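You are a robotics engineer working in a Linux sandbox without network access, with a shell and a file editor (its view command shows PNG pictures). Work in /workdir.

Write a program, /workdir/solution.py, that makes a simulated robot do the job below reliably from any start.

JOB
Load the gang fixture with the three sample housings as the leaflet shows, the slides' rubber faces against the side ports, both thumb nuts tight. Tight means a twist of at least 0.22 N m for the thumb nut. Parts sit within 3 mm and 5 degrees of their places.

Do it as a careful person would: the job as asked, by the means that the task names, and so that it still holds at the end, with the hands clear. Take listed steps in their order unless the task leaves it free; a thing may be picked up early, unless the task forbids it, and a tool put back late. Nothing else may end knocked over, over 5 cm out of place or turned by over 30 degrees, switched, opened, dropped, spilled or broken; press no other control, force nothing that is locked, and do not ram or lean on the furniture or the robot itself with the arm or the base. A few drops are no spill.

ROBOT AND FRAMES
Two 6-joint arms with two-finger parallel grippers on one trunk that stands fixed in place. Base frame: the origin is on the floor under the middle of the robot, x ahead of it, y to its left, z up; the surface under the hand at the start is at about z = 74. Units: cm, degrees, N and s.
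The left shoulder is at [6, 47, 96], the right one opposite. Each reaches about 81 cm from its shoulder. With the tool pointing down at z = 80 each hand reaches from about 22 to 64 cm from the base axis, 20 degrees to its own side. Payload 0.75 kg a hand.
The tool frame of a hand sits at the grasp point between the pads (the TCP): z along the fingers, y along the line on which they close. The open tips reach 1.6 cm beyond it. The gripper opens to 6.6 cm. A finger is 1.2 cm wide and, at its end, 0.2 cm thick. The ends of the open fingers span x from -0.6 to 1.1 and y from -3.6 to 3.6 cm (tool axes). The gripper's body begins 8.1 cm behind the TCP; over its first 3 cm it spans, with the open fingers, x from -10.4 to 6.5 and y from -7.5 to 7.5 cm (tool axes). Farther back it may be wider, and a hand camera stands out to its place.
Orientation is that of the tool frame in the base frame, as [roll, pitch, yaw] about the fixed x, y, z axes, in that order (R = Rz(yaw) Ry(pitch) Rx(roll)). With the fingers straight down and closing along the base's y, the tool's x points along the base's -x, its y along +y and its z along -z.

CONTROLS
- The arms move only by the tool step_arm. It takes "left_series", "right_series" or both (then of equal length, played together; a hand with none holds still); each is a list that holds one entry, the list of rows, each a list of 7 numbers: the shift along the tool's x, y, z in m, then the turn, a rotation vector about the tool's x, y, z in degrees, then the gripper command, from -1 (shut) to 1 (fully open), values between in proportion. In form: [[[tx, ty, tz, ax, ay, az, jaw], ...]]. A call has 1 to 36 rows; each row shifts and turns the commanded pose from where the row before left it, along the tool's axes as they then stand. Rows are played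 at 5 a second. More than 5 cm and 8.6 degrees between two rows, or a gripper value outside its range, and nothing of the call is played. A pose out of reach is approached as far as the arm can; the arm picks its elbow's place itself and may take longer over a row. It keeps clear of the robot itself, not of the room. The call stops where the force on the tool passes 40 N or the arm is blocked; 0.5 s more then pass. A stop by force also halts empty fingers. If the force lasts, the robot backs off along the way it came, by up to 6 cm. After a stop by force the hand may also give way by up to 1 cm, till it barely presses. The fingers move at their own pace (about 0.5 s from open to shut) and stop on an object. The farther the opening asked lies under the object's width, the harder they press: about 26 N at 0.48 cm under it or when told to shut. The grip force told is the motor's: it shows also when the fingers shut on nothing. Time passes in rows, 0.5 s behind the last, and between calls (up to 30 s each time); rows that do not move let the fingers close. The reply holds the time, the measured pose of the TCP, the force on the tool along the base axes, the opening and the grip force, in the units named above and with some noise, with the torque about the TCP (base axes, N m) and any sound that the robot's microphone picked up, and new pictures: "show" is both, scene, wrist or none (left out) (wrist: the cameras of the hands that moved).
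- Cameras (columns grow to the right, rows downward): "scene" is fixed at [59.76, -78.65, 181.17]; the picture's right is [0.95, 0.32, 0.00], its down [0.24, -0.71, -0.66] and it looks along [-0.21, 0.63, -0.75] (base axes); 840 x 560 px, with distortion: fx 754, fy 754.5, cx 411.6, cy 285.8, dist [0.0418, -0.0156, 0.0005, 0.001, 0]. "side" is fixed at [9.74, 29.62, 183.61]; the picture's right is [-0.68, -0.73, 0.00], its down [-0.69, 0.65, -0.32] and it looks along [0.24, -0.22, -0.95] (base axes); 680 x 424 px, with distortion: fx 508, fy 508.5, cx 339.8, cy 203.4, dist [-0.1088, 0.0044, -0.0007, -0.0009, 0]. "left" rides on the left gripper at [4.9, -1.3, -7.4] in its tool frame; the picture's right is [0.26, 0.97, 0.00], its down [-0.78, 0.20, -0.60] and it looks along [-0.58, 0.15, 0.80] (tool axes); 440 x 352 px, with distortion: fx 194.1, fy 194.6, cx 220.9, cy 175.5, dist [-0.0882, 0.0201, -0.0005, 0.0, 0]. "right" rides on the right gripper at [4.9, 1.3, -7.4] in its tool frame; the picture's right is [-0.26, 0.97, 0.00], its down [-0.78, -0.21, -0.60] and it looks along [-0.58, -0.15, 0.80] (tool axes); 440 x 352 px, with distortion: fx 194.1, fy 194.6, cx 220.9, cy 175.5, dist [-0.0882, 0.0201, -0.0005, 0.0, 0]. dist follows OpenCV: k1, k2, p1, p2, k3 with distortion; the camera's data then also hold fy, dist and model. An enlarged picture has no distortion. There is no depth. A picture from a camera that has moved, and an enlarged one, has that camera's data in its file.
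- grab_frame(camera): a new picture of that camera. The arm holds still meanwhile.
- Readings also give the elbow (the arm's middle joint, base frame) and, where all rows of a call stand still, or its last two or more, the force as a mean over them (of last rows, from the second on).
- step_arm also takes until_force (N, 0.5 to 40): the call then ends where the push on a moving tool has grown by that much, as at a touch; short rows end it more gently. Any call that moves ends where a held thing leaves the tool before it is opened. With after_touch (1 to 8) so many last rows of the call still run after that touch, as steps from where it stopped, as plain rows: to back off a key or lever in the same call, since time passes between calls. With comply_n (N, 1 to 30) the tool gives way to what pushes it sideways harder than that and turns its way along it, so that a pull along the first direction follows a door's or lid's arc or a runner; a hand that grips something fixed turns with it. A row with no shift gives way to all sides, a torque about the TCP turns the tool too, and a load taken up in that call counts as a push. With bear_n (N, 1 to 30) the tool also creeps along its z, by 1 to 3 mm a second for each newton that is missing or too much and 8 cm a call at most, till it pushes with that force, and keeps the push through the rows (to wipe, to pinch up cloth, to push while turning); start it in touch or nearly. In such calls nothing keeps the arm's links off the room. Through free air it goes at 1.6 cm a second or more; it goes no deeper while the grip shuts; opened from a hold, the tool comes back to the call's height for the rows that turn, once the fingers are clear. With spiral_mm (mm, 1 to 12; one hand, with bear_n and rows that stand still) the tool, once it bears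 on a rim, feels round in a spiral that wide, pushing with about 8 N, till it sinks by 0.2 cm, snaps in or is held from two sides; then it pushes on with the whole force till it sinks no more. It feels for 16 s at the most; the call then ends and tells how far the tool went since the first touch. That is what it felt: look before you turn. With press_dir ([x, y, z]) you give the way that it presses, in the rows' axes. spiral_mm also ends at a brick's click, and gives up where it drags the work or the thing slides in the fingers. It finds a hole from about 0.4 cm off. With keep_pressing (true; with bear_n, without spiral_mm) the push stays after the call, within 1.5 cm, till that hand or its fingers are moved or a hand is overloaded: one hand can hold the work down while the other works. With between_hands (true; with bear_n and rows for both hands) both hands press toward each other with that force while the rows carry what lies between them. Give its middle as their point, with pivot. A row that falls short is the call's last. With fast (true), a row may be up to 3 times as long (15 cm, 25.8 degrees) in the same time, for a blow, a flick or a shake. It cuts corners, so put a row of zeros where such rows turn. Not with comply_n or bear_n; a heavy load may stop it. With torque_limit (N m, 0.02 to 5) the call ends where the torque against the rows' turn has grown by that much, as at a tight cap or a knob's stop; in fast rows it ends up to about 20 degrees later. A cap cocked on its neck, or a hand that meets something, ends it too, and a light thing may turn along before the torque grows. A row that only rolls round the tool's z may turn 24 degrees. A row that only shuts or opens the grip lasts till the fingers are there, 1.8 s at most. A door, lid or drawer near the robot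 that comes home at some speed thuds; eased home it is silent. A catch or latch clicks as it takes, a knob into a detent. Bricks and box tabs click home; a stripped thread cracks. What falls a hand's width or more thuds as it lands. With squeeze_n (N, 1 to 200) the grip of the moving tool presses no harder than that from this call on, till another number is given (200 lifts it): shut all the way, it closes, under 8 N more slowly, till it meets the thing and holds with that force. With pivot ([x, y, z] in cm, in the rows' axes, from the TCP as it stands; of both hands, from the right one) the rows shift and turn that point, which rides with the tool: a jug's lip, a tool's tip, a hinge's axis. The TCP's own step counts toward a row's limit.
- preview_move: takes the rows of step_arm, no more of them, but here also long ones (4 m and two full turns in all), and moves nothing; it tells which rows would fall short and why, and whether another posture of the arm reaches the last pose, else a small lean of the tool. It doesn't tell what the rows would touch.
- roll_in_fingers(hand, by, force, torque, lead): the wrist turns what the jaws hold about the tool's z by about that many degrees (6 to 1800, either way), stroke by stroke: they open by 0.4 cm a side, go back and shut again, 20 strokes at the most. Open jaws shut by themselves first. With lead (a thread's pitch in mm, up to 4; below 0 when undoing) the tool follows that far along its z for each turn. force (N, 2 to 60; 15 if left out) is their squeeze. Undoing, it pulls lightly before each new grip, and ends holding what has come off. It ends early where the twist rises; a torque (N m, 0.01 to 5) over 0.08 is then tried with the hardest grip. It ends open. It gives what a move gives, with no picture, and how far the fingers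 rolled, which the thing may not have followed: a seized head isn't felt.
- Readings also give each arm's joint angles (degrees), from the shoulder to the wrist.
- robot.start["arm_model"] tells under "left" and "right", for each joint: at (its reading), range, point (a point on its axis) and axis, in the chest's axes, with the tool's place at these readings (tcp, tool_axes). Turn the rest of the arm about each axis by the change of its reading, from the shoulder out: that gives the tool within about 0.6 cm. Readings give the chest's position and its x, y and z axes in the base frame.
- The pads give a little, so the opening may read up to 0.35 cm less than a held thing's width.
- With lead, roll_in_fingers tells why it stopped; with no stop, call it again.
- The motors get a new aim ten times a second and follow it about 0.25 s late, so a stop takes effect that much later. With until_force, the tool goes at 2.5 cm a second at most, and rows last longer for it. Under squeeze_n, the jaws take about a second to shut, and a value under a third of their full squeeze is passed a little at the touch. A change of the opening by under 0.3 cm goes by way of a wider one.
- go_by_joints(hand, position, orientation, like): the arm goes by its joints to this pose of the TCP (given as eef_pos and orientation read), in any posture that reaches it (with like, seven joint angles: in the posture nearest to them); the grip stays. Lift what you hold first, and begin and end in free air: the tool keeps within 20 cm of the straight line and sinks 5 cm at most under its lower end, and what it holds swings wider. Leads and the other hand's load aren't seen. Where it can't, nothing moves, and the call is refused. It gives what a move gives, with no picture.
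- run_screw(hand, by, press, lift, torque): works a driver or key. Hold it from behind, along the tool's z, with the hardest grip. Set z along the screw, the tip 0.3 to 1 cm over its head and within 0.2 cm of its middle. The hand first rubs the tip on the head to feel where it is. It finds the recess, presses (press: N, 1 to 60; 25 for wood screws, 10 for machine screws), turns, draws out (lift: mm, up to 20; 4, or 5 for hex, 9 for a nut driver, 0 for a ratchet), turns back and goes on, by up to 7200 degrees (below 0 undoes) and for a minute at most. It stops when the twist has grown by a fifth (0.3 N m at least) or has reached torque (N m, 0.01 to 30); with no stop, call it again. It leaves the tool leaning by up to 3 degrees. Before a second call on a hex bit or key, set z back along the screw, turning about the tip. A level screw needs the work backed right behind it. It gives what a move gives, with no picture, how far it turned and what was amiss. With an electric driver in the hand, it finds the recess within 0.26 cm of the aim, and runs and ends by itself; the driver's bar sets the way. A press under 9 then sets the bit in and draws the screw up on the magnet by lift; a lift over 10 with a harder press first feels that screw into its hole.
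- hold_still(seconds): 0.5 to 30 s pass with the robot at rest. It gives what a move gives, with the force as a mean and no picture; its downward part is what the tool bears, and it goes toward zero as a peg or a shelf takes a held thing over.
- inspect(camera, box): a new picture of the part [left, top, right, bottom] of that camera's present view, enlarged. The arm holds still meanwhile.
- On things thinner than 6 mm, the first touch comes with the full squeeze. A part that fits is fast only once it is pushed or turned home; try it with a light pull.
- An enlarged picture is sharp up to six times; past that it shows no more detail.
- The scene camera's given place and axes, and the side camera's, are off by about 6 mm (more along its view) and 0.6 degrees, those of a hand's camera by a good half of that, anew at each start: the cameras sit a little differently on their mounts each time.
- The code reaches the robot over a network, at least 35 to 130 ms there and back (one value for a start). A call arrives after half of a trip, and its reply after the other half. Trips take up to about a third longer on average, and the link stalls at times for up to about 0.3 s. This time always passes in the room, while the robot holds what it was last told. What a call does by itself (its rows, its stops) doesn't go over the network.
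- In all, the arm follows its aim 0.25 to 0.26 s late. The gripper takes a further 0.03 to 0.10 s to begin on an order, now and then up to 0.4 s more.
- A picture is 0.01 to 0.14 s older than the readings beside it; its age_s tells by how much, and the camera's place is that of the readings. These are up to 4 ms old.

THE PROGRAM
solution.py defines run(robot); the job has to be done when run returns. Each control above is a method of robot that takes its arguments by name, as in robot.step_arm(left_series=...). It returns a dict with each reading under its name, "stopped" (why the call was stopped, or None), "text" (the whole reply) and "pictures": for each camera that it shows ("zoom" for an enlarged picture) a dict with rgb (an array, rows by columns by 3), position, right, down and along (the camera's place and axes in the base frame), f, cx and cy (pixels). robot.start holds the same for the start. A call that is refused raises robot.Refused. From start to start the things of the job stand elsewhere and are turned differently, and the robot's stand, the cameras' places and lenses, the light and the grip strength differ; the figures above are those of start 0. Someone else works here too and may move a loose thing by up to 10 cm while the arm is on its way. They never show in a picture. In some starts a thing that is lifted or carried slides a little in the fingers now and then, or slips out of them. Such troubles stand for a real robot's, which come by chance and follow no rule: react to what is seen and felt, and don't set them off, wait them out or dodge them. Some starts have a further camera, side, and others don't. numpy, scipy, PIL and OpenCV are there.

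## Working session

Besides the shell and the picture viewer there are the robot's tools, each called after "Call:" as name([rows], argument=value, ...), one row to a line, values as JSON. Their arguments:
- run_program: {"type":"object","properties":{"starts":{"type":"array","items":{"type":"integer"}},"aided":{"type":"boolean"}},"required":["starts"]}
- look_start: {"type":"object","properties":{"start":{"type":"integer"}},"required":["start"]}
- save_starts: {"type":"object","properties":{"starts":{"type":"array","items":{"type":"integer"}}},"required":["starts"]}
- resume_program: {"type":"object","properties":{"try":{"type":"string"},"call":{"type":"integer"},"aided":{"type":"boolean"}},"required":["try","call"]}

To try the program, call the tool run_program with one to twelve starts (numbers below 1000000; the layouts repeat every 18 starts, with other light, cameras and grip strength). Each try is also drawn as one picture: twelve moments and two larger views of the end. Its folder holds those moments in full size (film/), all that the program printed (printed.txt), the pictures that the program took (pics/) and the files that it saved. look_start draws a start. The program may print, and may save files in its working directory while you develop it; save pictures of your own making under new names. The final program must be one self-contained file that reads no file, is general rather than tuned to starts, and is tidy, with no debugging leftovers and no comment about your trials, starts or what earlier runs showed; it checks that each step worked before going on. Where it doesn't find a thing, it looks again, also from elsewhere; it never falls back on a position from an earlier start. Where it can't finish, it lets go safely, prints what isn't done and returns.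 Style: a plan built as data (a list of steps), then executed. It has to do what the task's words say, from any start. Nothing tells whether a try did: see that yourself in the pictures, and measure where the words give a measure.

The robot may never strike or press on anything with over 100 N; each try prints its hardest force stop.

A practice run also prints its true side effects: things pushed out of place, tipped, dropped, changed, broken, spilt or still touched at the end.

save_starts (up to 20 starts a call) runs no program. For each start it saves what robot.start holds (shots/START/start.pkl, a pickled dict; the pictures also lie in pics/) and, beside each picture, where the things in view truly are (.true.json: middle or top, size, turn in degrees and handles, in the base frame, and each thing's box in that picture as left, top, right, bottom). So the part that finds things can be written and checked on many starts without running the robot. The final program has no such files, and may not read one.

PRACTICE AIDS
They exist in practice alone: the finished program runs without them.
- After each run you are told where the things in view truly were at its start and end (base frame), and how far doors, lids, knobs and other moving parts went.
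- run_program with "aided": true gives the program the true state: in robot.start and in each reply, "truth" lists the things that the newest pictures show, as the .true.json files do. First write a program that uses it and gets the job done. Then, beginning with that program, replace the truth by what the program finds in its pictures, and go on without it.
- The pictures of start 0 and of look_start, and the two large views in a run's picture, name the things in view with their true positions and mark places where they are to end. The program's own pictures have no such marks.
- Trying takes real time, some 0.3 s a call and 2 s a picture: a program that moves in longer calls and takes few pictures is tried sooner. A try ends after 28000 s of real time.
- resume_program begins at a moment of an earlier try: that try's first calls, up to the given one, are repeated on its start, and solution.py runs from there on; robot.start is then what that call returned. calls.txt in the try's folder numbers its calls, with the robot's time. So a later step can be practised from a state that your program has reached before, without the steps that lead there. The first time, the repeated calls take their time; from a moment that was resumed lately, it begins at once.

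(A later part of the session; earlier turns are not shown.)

```bash
cd /workdir && wc -l src/*.py && cat build.sh && cat src/a_geom.py src/b_fit.py
```

```text
  108 src/a_geom.py
  307 src/b_fit.py
  214 src/c_models.py
   77 src/d_find.py
  172 src/e_arm.py
   70 src/f_hand.py
   81 src/g_plan.py
  126 src/h_bench.py
 1155 total
#!/bin/sh
# build.sh [extra files] : concatenates src into solution.py
cd /workdir; cat src/*.py "$@" > solution.py
from functools import cache, cached_property, partial

import cv2
import numpy as np
from scipy.spatial import ConvexHull
from scipy.spatial.transform import Rotation

# ---------------------------------------------------------------- geometry

PIXEL_ORIGIN = 0.5
X, Y, UP = np.eye(3)


def turn(vector):
    """Rotation matrix of a rotation vector in degrees."""
    return cv2.Rodrigues(np.radians(np.asarray(vector, float)))[0]


def turn_of(R):
    """Rotation vector, in degrees, of a rotation matrix."""
    return np.degrees(cv2.Rodrigues(np.ascontiguousarray(R, float))[0].ravel())


def spin(axis, angle):
    """Rotation matrices about a coordinate axis."""
    i, j, angle = (axis + 1) % 3, (axis + 2) % 3, np.radians(angle)
    R = np.zeros(np.shape(angle) + (3, 3))
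    R[..., axis, axis] = 1
    R[..., i, i] = R[..., j, j] = np.cos(angle)
    R[..., j, i], R[..., i, j] = np.sin(angle), -np.sin(angle)
    return R


rot_x, rot_y, rot_z = (partial(spin, axis) for axis in range(3))


def pose(position=(0, 0, 0), R=np.eye(3)):
    T = np.zeros(np.broadcast_shapes(np.shape(position)[:-1], np.shape(R)[:-2]) + (4, 4))
    T[..., :3, :3], T[..., :3, 3], T[..., 3, 3] = R, position, 1
    return T


def inverse(T):
    return np.linalg.inv(T)


def apply(T, points):
    return np.asarray(points, float) @ T[:3, :3].T + T[:3, 3]


def apply_each(poses, points):
    return points @ np.swapaxes(poses[..., :3, :3], -1, -2) + poses[..., None, :3, 3]


def shifted(T, shift):
    return pose(T[..., :3, 3] + shift, T[..., :3, :3])


def twisted(T, twist, centre):
    """T turned about centre by twist[3:] (degrees), then shifted by twist[:3]."""
    R = turn(twist[3:])
    return pose(R @ (T[:3, 3] - centre) + centre + twist[:3], R @ T[:3, :3])


def twist_between(A, B, centre):
    """The twist about centre that takes pose A to pose B."""
    D = B @ inverse(A)
    return np.r_[apply(D, centre) - centre, turn_of(D[:3, :3])]


def circle(count):
    a = np.linspace(0, 2 * np.pi, count, endpoint=False)
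    return np.stack([np.cos(a), np.sin(a), 0 * a], 1)


def unit(v):
    v = np.asarray(v, float)
    return v / np.maximum(np.linalg.norm(v, axis=-1, keepdims=True), 1e-9)


def norm(v):
    return float(np.linalg.norm(v))


def heading(v):
    return float(np.degrees(np.arctan2(v[1], v[0])))


def wrap(angle):
    return (angle + 180.0) % 360.0 - 180.0


def angle_between(a, b):
    return float(np.degrees(np.arccos(np.clip(unit(a) @ unit(b), -1, 1))))


def align(a, b):
    """The smallest rotation that takes direction a to direction b."""
    return turn(unit(np.cross(a, b)) * angle_between(a, b))


def within(values, limits, softness):
    """1 for values well within the limits, 0 for those well outside."""
    return np.clip(np.minimum(values - limits[0], limits[1] - values) / softness + 0.5, 0, 1)


def thinned(points, spacing):
    return points[np.unique(np.round(points / spacing), axis=0, return_index=True)[1]]


# ---------------------------------------------------------------- bodies, pictures and model fitting

def box_corners(x, y, z):
    return np.array([[a, b, c] for a in x for b in y for c in z], float)


class Bulk:
    """A set of convex bodies, each given by its bounding planes and a sphere around it."""

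    SIDES = 16

    def __init__(self, hulls=()):
        self.planes = np.zeros((len(hulls), self.SIDES, 4))
        self.middles, self.radii = np.zeros((len(hulls), 3)), np.zeros(len(hulls))
        for k, corners in enumerate(hulls):
            planes = np.unique(ConvexHull(corners).equations.round(4), axis=0)
            self.planes[k] = np.resize(planes, (self.SIDES, 4))
            self.middles[k] = (corners.min(0) + corners.max(0)) / 2
            self.radii[k] = np.linalg.norm(corners - self.middles[k], axis=1).max()

    @staticmethod
    def of(planes, middles, radii):
        bulk = Bulk()
        bulk.planes, bulk.middles, bulk.radii = planes, middles, radii
        return bulk

    def at(self, T):
        return Bulk.of(self.planes @ inverse(T), apply(T, self.middles), self.radii)

    def grown(self, margin):
        return Bulk.of(self.planes - [0, 0, 0, margin], self.middles, self.radii + margin)

    def __add__(self, other):
        return Bulk.of(np.vstack([self.planes, other.planes]), np.vstack([self.middles, other.middles]),
                       np.r_[self.radii, other.radii])

    def hides(self, eye, points, skin=0.02):
        """Which points lie behind one of the bodies as seen from the eye."""
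        rays, towards = points - eye, self.middles - eye
        along = np.clip(unit(rays) @ towards.T, 0, np.linalg.norm(rays, axis=1, keepdims=True))
        point, body = np.nonzero((towards ** 2).sum(1) - along ** 2 < self.radii ** 2)
        start = (self.planes @ np.r_[eye, 1] + skin)[body]
        rate = (self.planes[body, :, :3] @ rays[point, :, None])[..., 0] + 1e-12
        at = -start / rate
        through = np.where(rate < 0, at, 0).max(1, initial=0) < np.where(rate > 0, at, 1).min(1, initial=1)
        return np.bincount(point[through], minlength=len(points)) > 0

    def gaps(self, points, limit):
        """Each point's distance from the bodies, at most limit; negative inside."""
        low, high = points.min(0) - limit, points.max(0) + limit
        near = np.nonzero(np.linalg.norm(self.middles - np.clip(self.middles, low, high), axis=1) < self.radii)[0]
        middles = self.middles[near]
        apart = (points ** 2).sum(1)[:, None] - 2 * points @ middles.T + (middles ** 2).sum(1)
        point, body = np.nonzero(apart < (self.radii[near] + limit) ** 2)
        planes = self.planes[near[body]]
        gaps = np.full(len(points), float(limit))
        np.minimum.at(gaps, point, ((planes[..., :3] @ points[point, :, None])[..., 0] + planes[..., 3]).max(1))
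        return gaps


class View:
    """A picture with its camera; T is the camera's pose (x right, y down, z along)."""

    def __init__(self, picture):
        u, _, vt = np.linalg.svd(np.array([picture["right"], picture["down"], picture["along"]], float).T)
        self.T = pose(picture["position"], u @ vt)
        self.rgb = np.asarray(picture["rgb"])
        self.size = np.array(self.rgb.shape[1::-1])
        self.f = np.array([picture["f"], picture.get("fy", picture["f"])], float)
        self.centre = np.array([picture["cx"], picture["cy"]], float) - PIXEL_ORIGIN
        self.dist = np.array(picture.get("dist", [0] * 5), float)
        self.blockers, self.blurred = Bulk(), {}

    @property
    def eye(self):
        return self.T[:3, 3]

    def project(self, points):
        c = (np.asarray(points, float) - self.eye) @ self.T[:3, :3]
        depth = np.maximum(c[..., 2], 1e-3)
        x, y = c[..., 0] / depth, c[..., 1] / depth
        k1, k2, p1, p2, k3 = self.dist
        r = np.minimum(x * x + y * y, 3.0)
        g = 1 + r * (k1 + r * (k2 + r * k3))
        flat = np.stack([x * g + 2 * p1 * x * y + p2 * (r + 2 * x * x),
                         y * g + p1 * (r + 2 * y * y) + 2 * p2 * x * y], -1)
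        return flat * self.f + self.centre

    def inside(self, pixels, margin=0):
        return ((pixels >= margin) & (pixels <= self.size - 1 - margin)).all(-1)

    def rays(self, pixels):
        pixels = np.asarray(pixels, float)
        flat = ((pixels - self.centre) / self.f).reshape(-1, 1, 2)
        flat = cv2.undistortPoints(flat, np.eye(3), self.dist).reshape(pixels.shape)
        return unit(np.concatenate([flat, np.ones_like(flat[..., :1])], -1) @ self.T[:3, :3].T)

    def on_level(self, pixels, z):
        rays = self.rays(pixels)
        return self.eye + rays * (z - self.eye[2]) / np.minimum(rays[..., 2:], -1e-3)

    def sees(self, points, margin=3):
        points = np.atleast_2d(points)
        seen = self.inside(self.project(points), margin)
        seen[seen] = ~self.blockers.hides(self.eye, points[seen])
        return seen

    def pixel_size(self, point):
        return max(float((point - self.eye) @ self.T[:3, 2]), 4.0) / self.f[0]

    def colours(self, table):
        """Hue, saturation and lightness of each pixel, relative to the table's colour."""
        levels = np.log(cv2.GaussianBlur(self.rgb.astype(np.float32), (0, 0), 0.8) + 8) - table
        red, blue = levels[..., 0] - levels[..., 1], levels[..., 2] - levels[..., 1]
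        return np.degrees(np.arctan2(blue, red)), np.hypot(red, blue), levels.mean(-1)

    def edge_peaks(self, pixels, normals, reach, scale, count=5):
        """Offsets along the normals at which the picture has edges, and how clear these are (0 to 1)."""
        if scale not in self.blurred:
            image = cv2.GaussianBlur(np.log(self.rgb.astype(np.float32) + 18), (0, 0), 0.8 * scale)
            thin = image[::scale, ::scale][::3]
            noise = np.percentile(np.sqrt(((thin[:, 2:] - thin[:, :-2]) ** 2).mean(-1)), 45)
            self.blurred[scale] = image, max(float(noise), 0.004 * np.sqrt(scale))
        image, noise = self.blurred[scale]
        steps = np.arange(-reach - 2, reach + 3)
        at = pixels[:, None] + scale * steps[:, None] * normals[:, None]
        along = scale * normals[:, None, ::-1] * [1.5, -1.5]
        profile = sum(sample(image, at + k * along) for k in (-1, 0, 1)) / 3
        size = np.sqrt(((profile[:, 2:] - profile[:, :-2]) ** 2).mean(-1)) / noise
        left, mid, right = size[:, :-2], size[:, 1:-1], size[:, 2:]
        peak = (mid >= left) & (mid > right) & (mid > 1.8)
        offsets = steps[2:-2] + np.where(peak, 0.5 * (left - right) / np.minimum(left - 2 * mid + right, -1e-6), 0)
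        merits = np.where(peak, mid / (mid + 5), 0)
        best = np.argsort(-merits, 1)[:, :count]
        return np.take_along_axis(offsets, best, 1), np.take_along_axis(merits, best, 1)


def sample(image, pixels):
    pixels = np.asarray(pixels, np.float32)
    grid = pixels.reshape(len(pixels), -1, 2)
    values = cv2.remap(image, grid, None, cv2.INTER_LINEAR, borderMode=cv2.BORDER_REPLICATE)
    return values.reshape(pixels.shape[:-1] + image.shape[2:])


class Shape:
    """Edges and bulk of a rigid thing in its own frame."""

    def __init__(self):
        self.lines, self.rings, self.cones, self.hulls = [], [], [], []

    @cached_property
    def bulk(self):
        return Bulk(self.hulls)

    @cached_property
    def corners(self):
        return np.vstack(self.hulls or [np.reshape(self.lines, (-1, 3))])

    @cached_property
    def middle(self):
        return (self.corners.min(0) + self.corners.max(0)) / 2

    def body(self, corners):
        self.hulls.append(np.asarray(corners, float))
        return self

    def outline(self, corners, closed=True):
        corners = np.asarray(corners, float)
        self.lines += list(zip(corners, np.roll(corners, -1, 0)))[:len(corners) - (not closed)]
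        return self

    def prism(self, face, sweep, edges=True):
        face = np.asarray(face, float)
        if edges:
            self.outline(face).outline(face + sweep)
            self.lines += list(zip(face, face + sweep))
        return self.body(np.vstack([face, face + sweep]))

    def box(self, x, y, z, edges=True):
        face = [[x[0], y[0], z[0]], [x[1], y[0], z[0]], [x[1], y[1], z[0]], [x[0], y[1], z[0]]]
        return self.prism(face, UP * (z[1] - z[0]), edges)

    def ring(self, centre, radius, axis=UP):
        self.rings.append((np.asarray(centre, float), radius, align(UP, axis)))
        return self

    def rounding(self, origin, radius, span, axis, facing):
        """A rounded edge: the quarter of a cylinder around the direction facing."""
        base = np.asarray(origin, float) + np.multiply(axis, span[0])
        self.cones.append((base, radius, radius, span[1] - span[0], align(UP, axis), unit(facing)))
        return self

    def lathe(self, origin, profile, axis=UP, rings=None):
        """A turned body; profile lists (radius, height) from one end on, rings those that show as edges."""
        origin, axis, R = np.asarray(origin, float), np.asarray(axis, float), align(UP, axis)
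        around = circle(14) @ R.T
        for k in range(len(profile)) if rings is None else rings:
            self.ring(origin + axis * profile[k][1], profile[k][0], axis)
        for (r0, h0), (r1, h1) in zip(profile, profile[1:]):
            if h1 - h0 > 1e-3:
                self.cones.append((origin + axis * h0, r0, r1, h1 - h0, R, None))
                self.body(np.vstack([origin + axis * h0 + r0 * around, origin + axis * h1 + r1 * around]))
        return self

    def edges(self, eye, spacing):
        """Points on the edges and outlines, with their tangents."""
        lines = list(self.lines)
        for base, r0, r1, height, R, facing in self.cones:
            e = R.T @ (eye - base)
            reach = (r0 + (r1 - r0) * e[2] / height) / max(np.hypot(e[0], e[1]), 1e-6)
            for side in (-1, 1) if abs(reach) < 0.97 else ():
                a = np.arctan2(e[1], e[0]) + side * np.arccos(reach)
                out = R @ [np.cos(a), np.sin(a), 0]
                if facing is None or out @ facing > 0.7:
                    lines.append((base + r0 * out, base + r1 * out + R[:, 2] * height))
        lines = np.reshape(lines, (-1, 2, 3))
        spans = lines[:, 1] - lines[:, 0]
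        counts = (np.linalg.norm(spans, axis=1) / spacing + 0.2).astype(int)
        line = np.repeat(np.arange(len(lines)), counts)
        shares = (np.arange(len(line)) - (np.cumsum(counts) - counts)[line] + 0.5) / counts[line]
        points, tangents = [lines[line, 0] + spans[line] * shares[:, None]], [unit(spans)[line]]
        for centre, radius, R in self.rings:
            around = circle(max(10, int(2 * np.pi * radius / spacing)))
            points.append(centre + radius * around @ R.T)
            tangents.append(np.cross(UP, around) @ R.T)
        return np.vstack(points), np.vstack(tangents)

    def visible_edges(self, view, T, step):
        """Edge points (own frame) that the view shows about step pixels apart, their pixels and normals."""
        eye = apply(inverse(T), view.eye)
        points, tangents = self.edges(eye, step * view.pixel_size(apply(T, self.middle)))
        keep = view.sees(apply(T, points))
        keep[keep] = ~self.bulk.hides(eye, points[keep])
        points, tangents = points[keep], tangents[keep]
        pixels = view.project(apply(T, points))
        along = unit(view.project(apply(T, points + 0.01 * tangents)) - pixels)
        return points, pixels, along[:, ::-1] * [1, -1]


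class Fit:
    """A shape's fitted pose, the information that the pictures gave on it, and the share of edges found."""

    def __init__(self, T, centre, information, share, count):
        self.T, self.centre, self.information, self.share, self.count = T, centre, information, share, count


def edge_rows(view, shape, T, centre, step):
    """A shape's visible edge pixels, their normals, and how a twist about centre moves them along these."""
    points, pixels, normals = shape.visible_edges(view, T, step)
    points = apply(T, points)
    slopes = ((view.project(points + 0.01 * np.eye(3)[:, None]) - pixels) * normals).sum(-1).T / 0.01
    return pixels, normals, np.hstack([slopes, np.radians(np.cross(points - centre, slopes))])


def settle(J, offsets, merits, prior, bias, starts, widths):
    """From each start, pull the model's edges onto the nearest edges found; gives the best outcome."""
    squares = (J[:, :, None] * J[:, None]).reshape(len(J), 36)
    steps = starts
    for width in widths:
        miss = offsets.T[:, None].astype(np.float32) - (steps @ J.T).astype(np.float32)
        pulls = (merits.T[:, None].astype(np.float32) * np.exp(-0.5 * (miss / float(width)) ** 2)) ** 2 + 1e-12
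        total = pulls.sum(0)
        weights, aims = np.sqrt(total), (pulls * miss).sum(0) / total + steps @ J.T
        quality = weights.sum(1) / 4 - 0.5 * ((steps + bias) @ prior * (steps + bias)).sum(1)
        keep = np.argsort(-quality)[:max(4, int(0.7 * len(steps)))]
        weights, aims = weights[keep] / (2 * width) ** 2, aims[keep]
        information = (weights @ squares).reshape(-1, 6, 6)
        steps = np.linalg.solve(information + prior, ((weights * aims) @ J - prior @ bias)[..., None])[..., 0]
    return steps[0], information[0]


def fit_shape(views, shape, T0, spread, centre=None, start=None, tries=60):
    """Move a shape from T0 till its edges lie on those of the pictures.

    spread gives the expected errors of T0 as a twist about centre: six deviations or a covariance.
    """
    centre = apply(T0, shape.middle) if centre is None else centre
    spread = np.asarray(spread, float)
    prior = np.diag(spread ** -2.0) if spread.ndim == 1 else np.linalg.inv(spread)
    T, doubt = (T0, np.linalg.inv(prior)) if start is None else (start, np.linalg.inv(prior) / 25)
    random, failed = np.random.default_rng(0), Fit(T0, centre, np.zeros((6, 6)), 0.0, 0)
    J = np.vstack([edge_rows(view, shape, T, centre, 8)[2] for view in views])
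    if len(J) < 4:
        return failed
    scale = 2 ** int(np.clip(np.log2(np.sqrt((J @ doubt * J).sum(1).mean()) / 2.5 + 1e-6), 0, 3))
    stages = [(scale, 12)] + [(scale >> k, 7) for k in range(1, 4) if scale >> k] + [(1, 5), (1, 2)]
    for number, (scale, reach) in enumerate(stages):
        bias = twist_between(T0, T, centre)
        rows = [(view, *edge_rows(view, shape, T, centre + bias[:3], 4 * scale)) for view in views]
        rows = [(J / scale, *view.edge_peaks(pixels, normals, reach, scale, min(reach, 5)))
                for view, pixels, normals, J in rows if len(J)]
        if not rows:
            return failed
        J, offsets, merits = (np.vstack(part) for part in zip(*rows))
        starts, widths = np.zeros((1, 6)), (1.0, 0.8, 0.7, 0.6, 0.6)
        if reach > 2:
            if number:
                doubt = np.linalg.inv(prior + J.T @ J / len(J) * (6 / reach) ** 2)
            starts = np.vstack([starts, random.normal(size=(tries, 6)) @ np.linalg.cholesky(doubt).T])
            widths = np.geomspace(0.25 * reach, 0.8, 9)
        few = slice(None, None, 1 + len(J) // 450 if reach > 2 else 1)
        step, information = settle(J[few], offsets[few], merits[few], prior, bias, starts, widths)
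        T = twisted(T, step, centre + bias[:3])
    on_edge = ((np.abs(offsets - (J @ step)[:, None]) < 1.1) & (merits > 0.33)).any(1)
    return Fit(T, centre, information, float(on_edge.mean()), int(on_edge.sum()))
```

```bash
cd /workdir && cat src/c_models.py src/d_find.py
```

```text
# ---------------------------------------------------------------- the things of the job (cm)
# All places are given in the fixture's frame, in which the table top lies at z = 0.

PLATE = 1.2
NESTS = (9.0, 0.0, -9.0)
STUDS = (15.5, -15.5)
PORT_X = -1.03
STUD_TOP = PLATE + 13.28
PORT = np.array([0.53, 0.0, 7.93])


def fixture_shape():
    """Origin under the plate's middle; the slots lie toward +x."""
    s, h = Shape(), PLATE
    s.box((-9, 9), (-18, 18), (0, h))
    s.outline([[-8.79, -5.53, h], [-7.46, -5.53, h], [-7.46, 5.53, h], [-8.79, 5.53, h]])
    for x, y, _ in box_corners((-7.5, 7.5), (-16.5, 16.5), (0,)):
        s.ring([x, y, h + 0.03], 0.43)
    for y in STUDS:
        s.lathe([PORT_X, y, h], [(0.8, 0), (0.8, 10.98), (0.4, 10.98), (0.4, 13.13), (0.28, 13.28)], rings=(1, 4))
    for y in NESTS:
        for k in (-1, 1):
            wall = (3.61, 0), (3.61, 2.55), (2.99, 2.55), (2.72, 2.26), (2.72, 0)
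            s.prism([[-7.14, y + k * a, h + b] for a, b in wall], 12.82 * X)
            guide = (3.61, 0), (3.61, 4.75), (2.53, 4.75), (2.26, 4.39), (2.26, 0)
            s.prism([[5.99, y + k * a, h + b] for a, b in guide], 1.28 * X)
        for half, wall in ((2.72, ((-7.14, 0), (-7.14, 1.62), (-6.58, 1.62), (-6.27, 1.26), (-6.27, 0))),
                           (3.61, ((5.68, 0), (5.68, 2.84), (5.95, 3.39), (5.99, 3.39), (5.99, 0))),
                           (3.61, ((8.09, 0), (8.09, 6.53), (7.58, 6.53), (7.27, 6.04), (7.27, 0)))):
            s.prism([[a, y - half, h + b] for a, b in wall], 2 * half * Y)
        s.box((-6.27, 5.68), (y - 2.72, y + 2.72), (h, h + 0.6), edges=False)
        s.box((0.68, 5.68), (y - 2.72, y + 2.72), (h, h + 2.13), edges=False)
        s.outline([[0.68, y - 2.72, h + 2.13], [0.68, y + 2.72, h + 2.13]], closed=False)
    return s


def housing_shape():
    """Origin under the middle; the side port points along +x."""
    s = Shape()
    s.lathe(PORT * X, [(1.42, 6.2), (1.42, PORT[2])], rings=(1,)).ring(PORT, 1.15)
    tube = [(1.11, 1.85), (1.8, 3.51), (1.8, 6.93), (1.93, 6.93), (1.93, 7.4)]
    s.lathe(6.93 * UP, tube, X, rings=(3, 4)).ring([7.4, 0, 6.93], 1.49, X)
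    s.body(np.vstack([box_corners((-4.7, -1.04), (-1.2, 1.2), (6.2, 8.05)),
                      box_corners((-4.7, -1.4), (-1.54, 1.54), (6.2, 8.05)),
                      box_corners((-4.7, -1.4), (-1.2, 1.2), (8.41,))]))
    s.rounding([-1.5, 0, 7.95], 0.46, (-1.08, 1.08), Y, [1, 0, 1])
    s.box((-7.36, -4.75), (-1.27, 1.27), (6.68, 9.15)).box((-7.36, -4.75), (-1.76, 1.76), (1.43, 6.68))
    s.lathe([-4.5, 0, 9.6], [(0.72, -1.1), (0.72, -0.7)], Y)
    s.ring([-4.5, -1.1, 9.6], 0.35, Y).ring([-4.5, -0.7, 9.6], 0.35, Y)
    s.box((-4.75, 2.29), (-2.03, 2.03), (3.17, 6.27), edges=False)
    s.outline([[-4.75, -2.03, 6.27], [2.29, -2.03, 6.27], [2.29, 2.03, 6.27], [-4.75, 2.03, 6.27]], closed=False)
    base = [[x, k * y, 1.6] for k in (-1, 1) for x, y in ((-4.6, 2.55), (6.5, 2.55), (7.13, 1.95))]
    s.prism(base, 1.57 * UP, edges=False).box((-4.0, 0.0), (-2.55, 2.55), (0, 1.6), edges=False)
    for k in (-1, 1):
        s.rounding([0, 1.08 * k, 7.95], 0.46, (-4.5, -1.5), X, [0, k, 1])
        s.rounding([-1.5, 1.08 * k, 0], 0.46, (6.2, 7.95), UP, [1, k, 0])
        for x0, x1, y, z in ((2.29, 5.9, 1.88, 6.27), (-3.8, 0, 2.55, 0), (1.8, 6.5, 2.55, 1.75), (-3.8, 6.5, 2.55, 3.17)):
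            s.outline([[x0, k * y, z], [x1, k * y, z]], closed=False)
    for z in (1.75, 3.17):
        s.outline([[7.13, -1.95, z], [7.13, 1.95, z]], closed=False)
    return s


def slide_shape():
    """Origin under the middle; the rubber faces -x."""
    return Shape().box((-0.6, 0.6), (-2.19, 2.19), (0, 10.6)).ring([-0.64, 0, 7.0], 2.1, X)


def sleeve_shape():
    profile = [(0.9, 0), (1.1, 0.4), (1.1, 0.84), (1.4, 0.84), (1.4, 1.78), (1.33, 1.85)]
    return Shape().lathe([0, 0, 0], profile, rings=(0, 3, 4)).ring(1.85 * UP, 0.75).ring(-0.001 * UP, 0.58)


def nipple_shape():
    profile = [(0.4, 0), (0.56, 0.35), (0.56, 1.21), (1.1, 1.21), (1.1, 2.5), (0.5, 2.5), (0.5, 3.2), (0.3, 3.7)]
    return Shape().lathe([0, 0, 0], profile, rings=(0, 3, 4)).ring(3.7 * UP, 0.2)


def nut_shape():
    profile = [(0.82, 0), (0.82, 0.6), (1.65, 0.6), (1.62, 1.8)]
    return Shape().lathe([0, 0, 0], profile, rings=(0, 2, 3)).ring(1.8 * UP, 0.43)


def bar_shape():
    """Origin under the middle; the length lies along y."""
    s = Shape().box((-1.5, 1.5), (-17, 17), (0, 1.2))
    for y, z, _ in box_corners(NESTS + STUDS, (0, 1.2), (0,)):
        s.ring([0, y, z], 0.48 if y in STUDS else 0.65)
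    return s


def finger_shape():
    """The edges of the open fingers, in the tool frame."""
    s = Shape()
    for k in (-1, 1):
        for line in (((1.55, 3.58, -2.0), (0.82, 3.3, 1.62), (-0.19, 3.3, 1.62), (-1.58, 3.62, -3.0)),
                     ((0.8, 3.55, -2.55), (0.39, 3.3, -0.33), (-0.5, 3.54, -3.0)),
                     ((0.82, 3.41, 1.62), (1.6, 4.82, -2.0))):
            s.outline(np.multiply(line, [1, k, 1]), closed=False)
    return s


def leaflet_shape():
    """Origin at the middle of the lower front edge; the print faces -x."""
    s = Shape().outline([[0, -21, 0], [15, -21, 26], [15, 21, 26], [0, 21, 0]])
    return s.prism([[0, -21, 0], [15, -21, 26], [16, -21, 24.5], [2, -21, 0]], 42 * Y, edges=False)


def surface_points(hulls, spacing):
    points = []
    for corners in hulls:
        for a, b, c in corners[ConvexHull(corners).simplices]:
            steps = np.linspace(0, 1, 2 + int(max(norm(b - a), norm(c - b), norm(c - a)) / spacing * 1.5))
            u, v = np.array(np.meshgrid(steps, steps))[:, steps[:, None] + steps < 1.001, None]
            points.append(a + u * (b - a) + v * (c - a))
    return thinned(np.vstack(hulls + points), spacing)


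class Gripper:
    """The gripper's shape in the tool frame at one opening."""

    FINGER = np.array([(0.85, 0, 1.62), (-0.22, 0, 1.62), (0.85, 0.2, 1.62), (-0.22, 0.2, 1.62),
                       (2.1, 0.3, -4.1), (-2.3, 0.4, -5.1), (2.0, 2.2, -3.6), (-2.3, 2.3, -5.1)])

    def __init__(self, sign, width):
        carriage = box_corners((-2.5, 2.7), (0.35, 3.0), (-7.3, -4.4))
        jaws = [(part + width / 2 * Y) * [1, k, 1] for part in (self.FINGER, carriage) for k in (-1, 1)]
        rail = ((-1.9, 1.9), (-7.5, 7.5), (-10.2, -7.3)), ((1.9, 3.2), (-7.5, 7.5), (-10.2, -9.5))
        camera = (4.3, 6.5), (1.3 * sign - 1.1, 1.3 * sign + 1.1), (-9.4, -6.9)
        block = (-10.8, -6), (-2.1, 2.1), (-14.5, -10.3)
        wrist = ((-3.6, 2.7), (-2.7, 2.7), (-16, -9)), ((-4, 4), (-4, 4), (-24, -16))
        hulls = jaws + [box_corners(*limits) for limits in (*rail, camera, block, *wrist)]
        self.fingers = Bulk(jaws).grown(0.12)
        self.corners, self.tips, self.body = np.vstack(hulls), surface_points(hulls[:2], 0.6), surface_points(hulls, 1.5)
        self.tips, self.body = self.tips[self.tips[:, 2] > -2], self.body[self.body[:, 2] < -1.5]


gripper = cache(Gripper)


class Grip:
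    """A way to hold a thing: the tool's pose in the thing's frame, with the fingertips down to a given level."""

    def __init__(self, place, level, width, yaw, tilt, depth=0.4, cost=0.0):
        self.width, self.cost, self.pad = width, cost, np.array([0.3, 0, 1.62 - depth])
        R = rot_z(yaw) @ rot_y(180 - tilt)
        height = level + depth * abs(R[2, 2]) + 0.55 * abs(R[2, 0])
        self.T = pose(np.r_[place, height] - R @ self.pad, R)


class Kind:
    """A kind of thing: its shape, its colour, the ways it can rest on the table and those to grip it.

    The colour is given by limits on hue, saturation and lightness, all relative to the table's.
    """

    def __init__(self, name, shape, hue, saturation, lightness, turns=1, lying=(), grips=()):
        self.name, self.shape, self.grips = name, shape, list(grips)
        self.hue, self.saturation, self.lightness = hue, saturation, lightness
        self.symmetries = pose(R=rot_z(np.arange(turns) * 360 / turns))
        self.size = float(np.ptp(shape.corners, axis=0).max())
        self.rests = []
        for R in (np.eye(3), *lying):
            self.rests.append(pose(-np.r_[(R @ shape.middle)[:2], (shape.corners @ R[2]).min()], R))

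    def probes(self, rest):
        """Points inside the thing as it rests so, and points just beside it."""
        margin, corners, bulk = 0.5 + 0.05 * self.size, apply(rest, self.shape.corners), self.shape.bulk.at(rest)
        points = np.random.default_rng(0).uniform(corners.min(0) - margin * (X + Y), corners.max(0) + margin * (X + Y), (9000, 3))
        gaps = bulk.gaps(points, 2 * margin)
        beside = ~bulk.grown(0.3 * margin).hides(1000 * UP, points - 50 * UP) & (gaps < margin)
        return points[gaps < -0.05][:48], points[beside][:64]

    @cached_property
    def surface(self):
        return surface_points(self.shape.hulls, 1.0)

    def tint(self, colours):
        hue, saturation, lightness = colours
        return (within(hue, self.hue, 8) * within(saturation, self.saturation, 0.06)
                * within(lightness, self.lightness, 0.2))


def both_ways(*angles):
    return sorted({sign * angle for angle in angles for sign in (-1, 1)})


def round_grips(level, width):
    return [Grip((0, 0), level, width, 0, tilt) for tilt in both_ways(0, 10, 20, 28, 35, 42, 50, 57, 130, 140, 180)]


PLAY = 1.0
TILTS = both_ways(0, 8, 16, 23, 30, 36, 42, 48)
ROUND = dict(turns=24, lying=(rot_y(90), rot_y(180)))
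ANY = (-999, 999)
HOUSING = Kind("housing", housing_shape(), (-105, -50), (0.11, 0.55), (-0.6, 9), lying=(rot_x(90), rot_x(-90)),
               grips=[Grip((-2.6, 0), 6.65, 3.08, yaw, tilt, 0.8) for yaw in (0, 180) for tilt in TILTS])
SLIDE = Kind("slide", slide_shape(), (-28, 15), (0.45, 9), ANY, lying=(rot_y(90), rot_y(-90), rot_x(90), rot_x(-90)),
             grips=[Grip((0, 0), 9.25, 1.2, yaw, tilt, 0.5) for yaw in (-90, 90) for tilt in TILTS]
             + [Grip((0, 0), 8.6, 4.38, yaw, tilt, 0.7) for yaw in (0, 180) for tilt in TILTS]
             + [Grip((0, 0), 8.6, 4.38, yaw, tilt, 0.1, 1) for yaw in (0, 180) for tilt in both_ways(54, 62)]
             + [Grip((0, 0), 8.6, 4.54, yaw + skew, tilt, 0.3, 3) for yaw in (0, 180) for skew in (-15, 15) for tilt in TILTS])
SLEEVE = Kind("sleeve", sleeve_shape(), (-62, -32), (0.55, 9), ANY, grips=round_grips(0.98, 2.8), **ROUND)
NIPPLE = Kind("nipple", nipple_shape(), (-95, -62), (0.45, 9), ANY, grips=round_grips(1.4, 2.2), **ROUND)
NUT = Kind("nut", nut_shape(), ANY, (-9, 0.3), (-9, -0.7), grips=round_grips(0.6, 3.28), **ROUND)
BAR = Kind("bar", bar_shape(), (110, 165), (0.3, 9), ANY, turns=2,
           grips=[Grip((0, y), 0.12, 3.0, 90, tilt, 0.5, abs(y) / 2) for y in both_ways(0, 2, 4) for tilt in TILTS])
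FIXTURE = Kind("fixture", fixture_shape(), ANY, (-9, 0.3), (-9, -0.55))
NEST_BLOCK = Kind("nests", Shape().box((-7.1, 8.1), (-12.6, 12.6), (PLATE, 4.0)), ANY, (-9, 0.3), (-9, -0.55))
LEAFLET = Kind("leaflet", leaflet_shape(), ANY, (-9, 0.25), (0.15, 9))
SLIDE_HOLDER = Kind("slide holder", Shape().box((-6.8, 6.8), (-3.2, 3.2), (0, 3)), ANY, (-9, 0.2), (0.2, 9), turns=2)
NIPPLE_HOLDER = Kind("nipple holder", Shape().box((-6.8, 6.8), (-2, 2), (0, 2)), ANY, (-9, 0.2), (0.2, 9), turns=2)


# ---------------------------------------------------------------- finding things by colour and shape

WORK_AREA = np.array([[-26.0, -52.0], [30.0, 49.0]])


def grid(area, step):
    """Points on the table, step apart."""
    x, y = np.meshgrid(*(np.arange(low, high, step) for low, high in np.transpose(area)))
    return np.stack([x.ravel(), y.ravel(), np.zeros(x.size)], 1)


def table_colour(views):
    points = grid(WORK_AREA * [0.8, 0.9], 2.0)
    seen = [sample(view.rgb, view.project(points[view.sees(points)])) for view in views if view.sees(points).any()]
    return np.log(np.percentile(np.vstack(seen), 58, axis=0) + 8).astype(np.float32)


class Evidence:
    """Where some pictures show the colour of a kind of thing that rests in a given way."""

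    def __init__(self, kind, rest, views):
        self.kind, self.rest, self.views, self.images = kind, rest, views, []
        self.inside, self.beside = kind.probes(rest)
        for view in views:
            image = kind.tint(view.colours(view.hand.table_colour))
            pixels = np.stack(np.meshgrid(*(np.linspace(0, n - 1, n // 6) for n in view.size)), -1)
            ends = view.on_level(pixels, self.inside[:, 2].mean()).reshape(-1, 3)
            hidden = view.blockers.hides(view.eye, ends).reshape(pixels.shape[:2])
            image[cv2.resize(hidden.astype(np.float32), tuple(view.size)) > 0.2] = np.nan
            self.images.append(np.pad(image, 1, constant_values=np.nan))

    def at(self, points):
        """For each picture, how well these points show the colour; NaN where it doesn't show them."""
        values = []
        for view, image in zip(self.views, self.images):
            pixels = np.clip(view.project(points) + 1.5, 0, view.size + 1).astype(int)
            values.append(image[pixels[..., 1], pixels[..., 0]])
        return np.array(values)

    def cover(self, points):
        values = self.at(points)
        counts = np.isfinite(values).sum(0)
        shares = np.nansum(values, 0) / (counts + 0.01)
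        return (shares ** POWER).sum(-1) / np.sqrt((counts > 0).sum(-1) * points.shape[-2] + 0.01)

    def rate(self, places):
        """How well the colour fills the thing at these places, less how much of it lies beside."""
        spill = np.nan_to_num(np.fmin.reduce(self.at(apply_each(places, self.beside))))
        return self.cover(apply_each(places, self.inside)) - spill.mean(-1)

    def search(self, area, count, widest=180):
        """The best few distinct poses in which the thing could rest within the area, with their ratings."""
        kind, random = self.kind, np.random.default_rng(0)
        step = min(0.45 + 0.06 * kind.size, 1.5)
        seeds = grid(area, step)
        covers = self.cover(seeds[:, None] + self.inside[:10] * UP)
        seeds = seeds[covers > max(0.1, np.sort(covers)[-500:][0])]
        turning = len(kind.symmetries) < 3 or abs(self.rest[2, 2]) < 0.9
        turn_step = (10 if kind.size > 20 else 20 if kind.size > 5 else 45) * turning
        places = pose(seeds[:, None], rot_z(np.arange(-widest, widest, turn_step) if turning else [0.0])).reshape(-1, 4, 4)
        ratings = np.concatenate([[]] + [self.rate(places[k:k + 1000]) for k in range(0, len(places), 1000)])
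        found = []
        while len(found) < count and ratings.max(initial=0) > 0.1:
            first = T = places[ratings.argmax()]
            for scale in (1, 0.7, 0.4, 0.2):
                steps = np.vstack([np.zeros(4), scale * random.normal(size=(30, 4))])
                trials = T @ pose(steps[:, :3] * [0.6 * step, 0.6 * step, 0], rot_z(steps[:, 3] * turn_step / 2))
                rated = self.rate(trials)
                T = trials[rated.argmax()]
            found.append((float(rated.max()), T @ self.rest))
            for near in (first, T):
                alike = abs(places[:, :3, 0] @ near[:3, 0]) > 0.8
                ratings[alike & (np.linalg.norm(places[:, :3, 3] - near[:3, 3], axis=1) < 2.1 * step)] = 0
        return found
POWER=2
```

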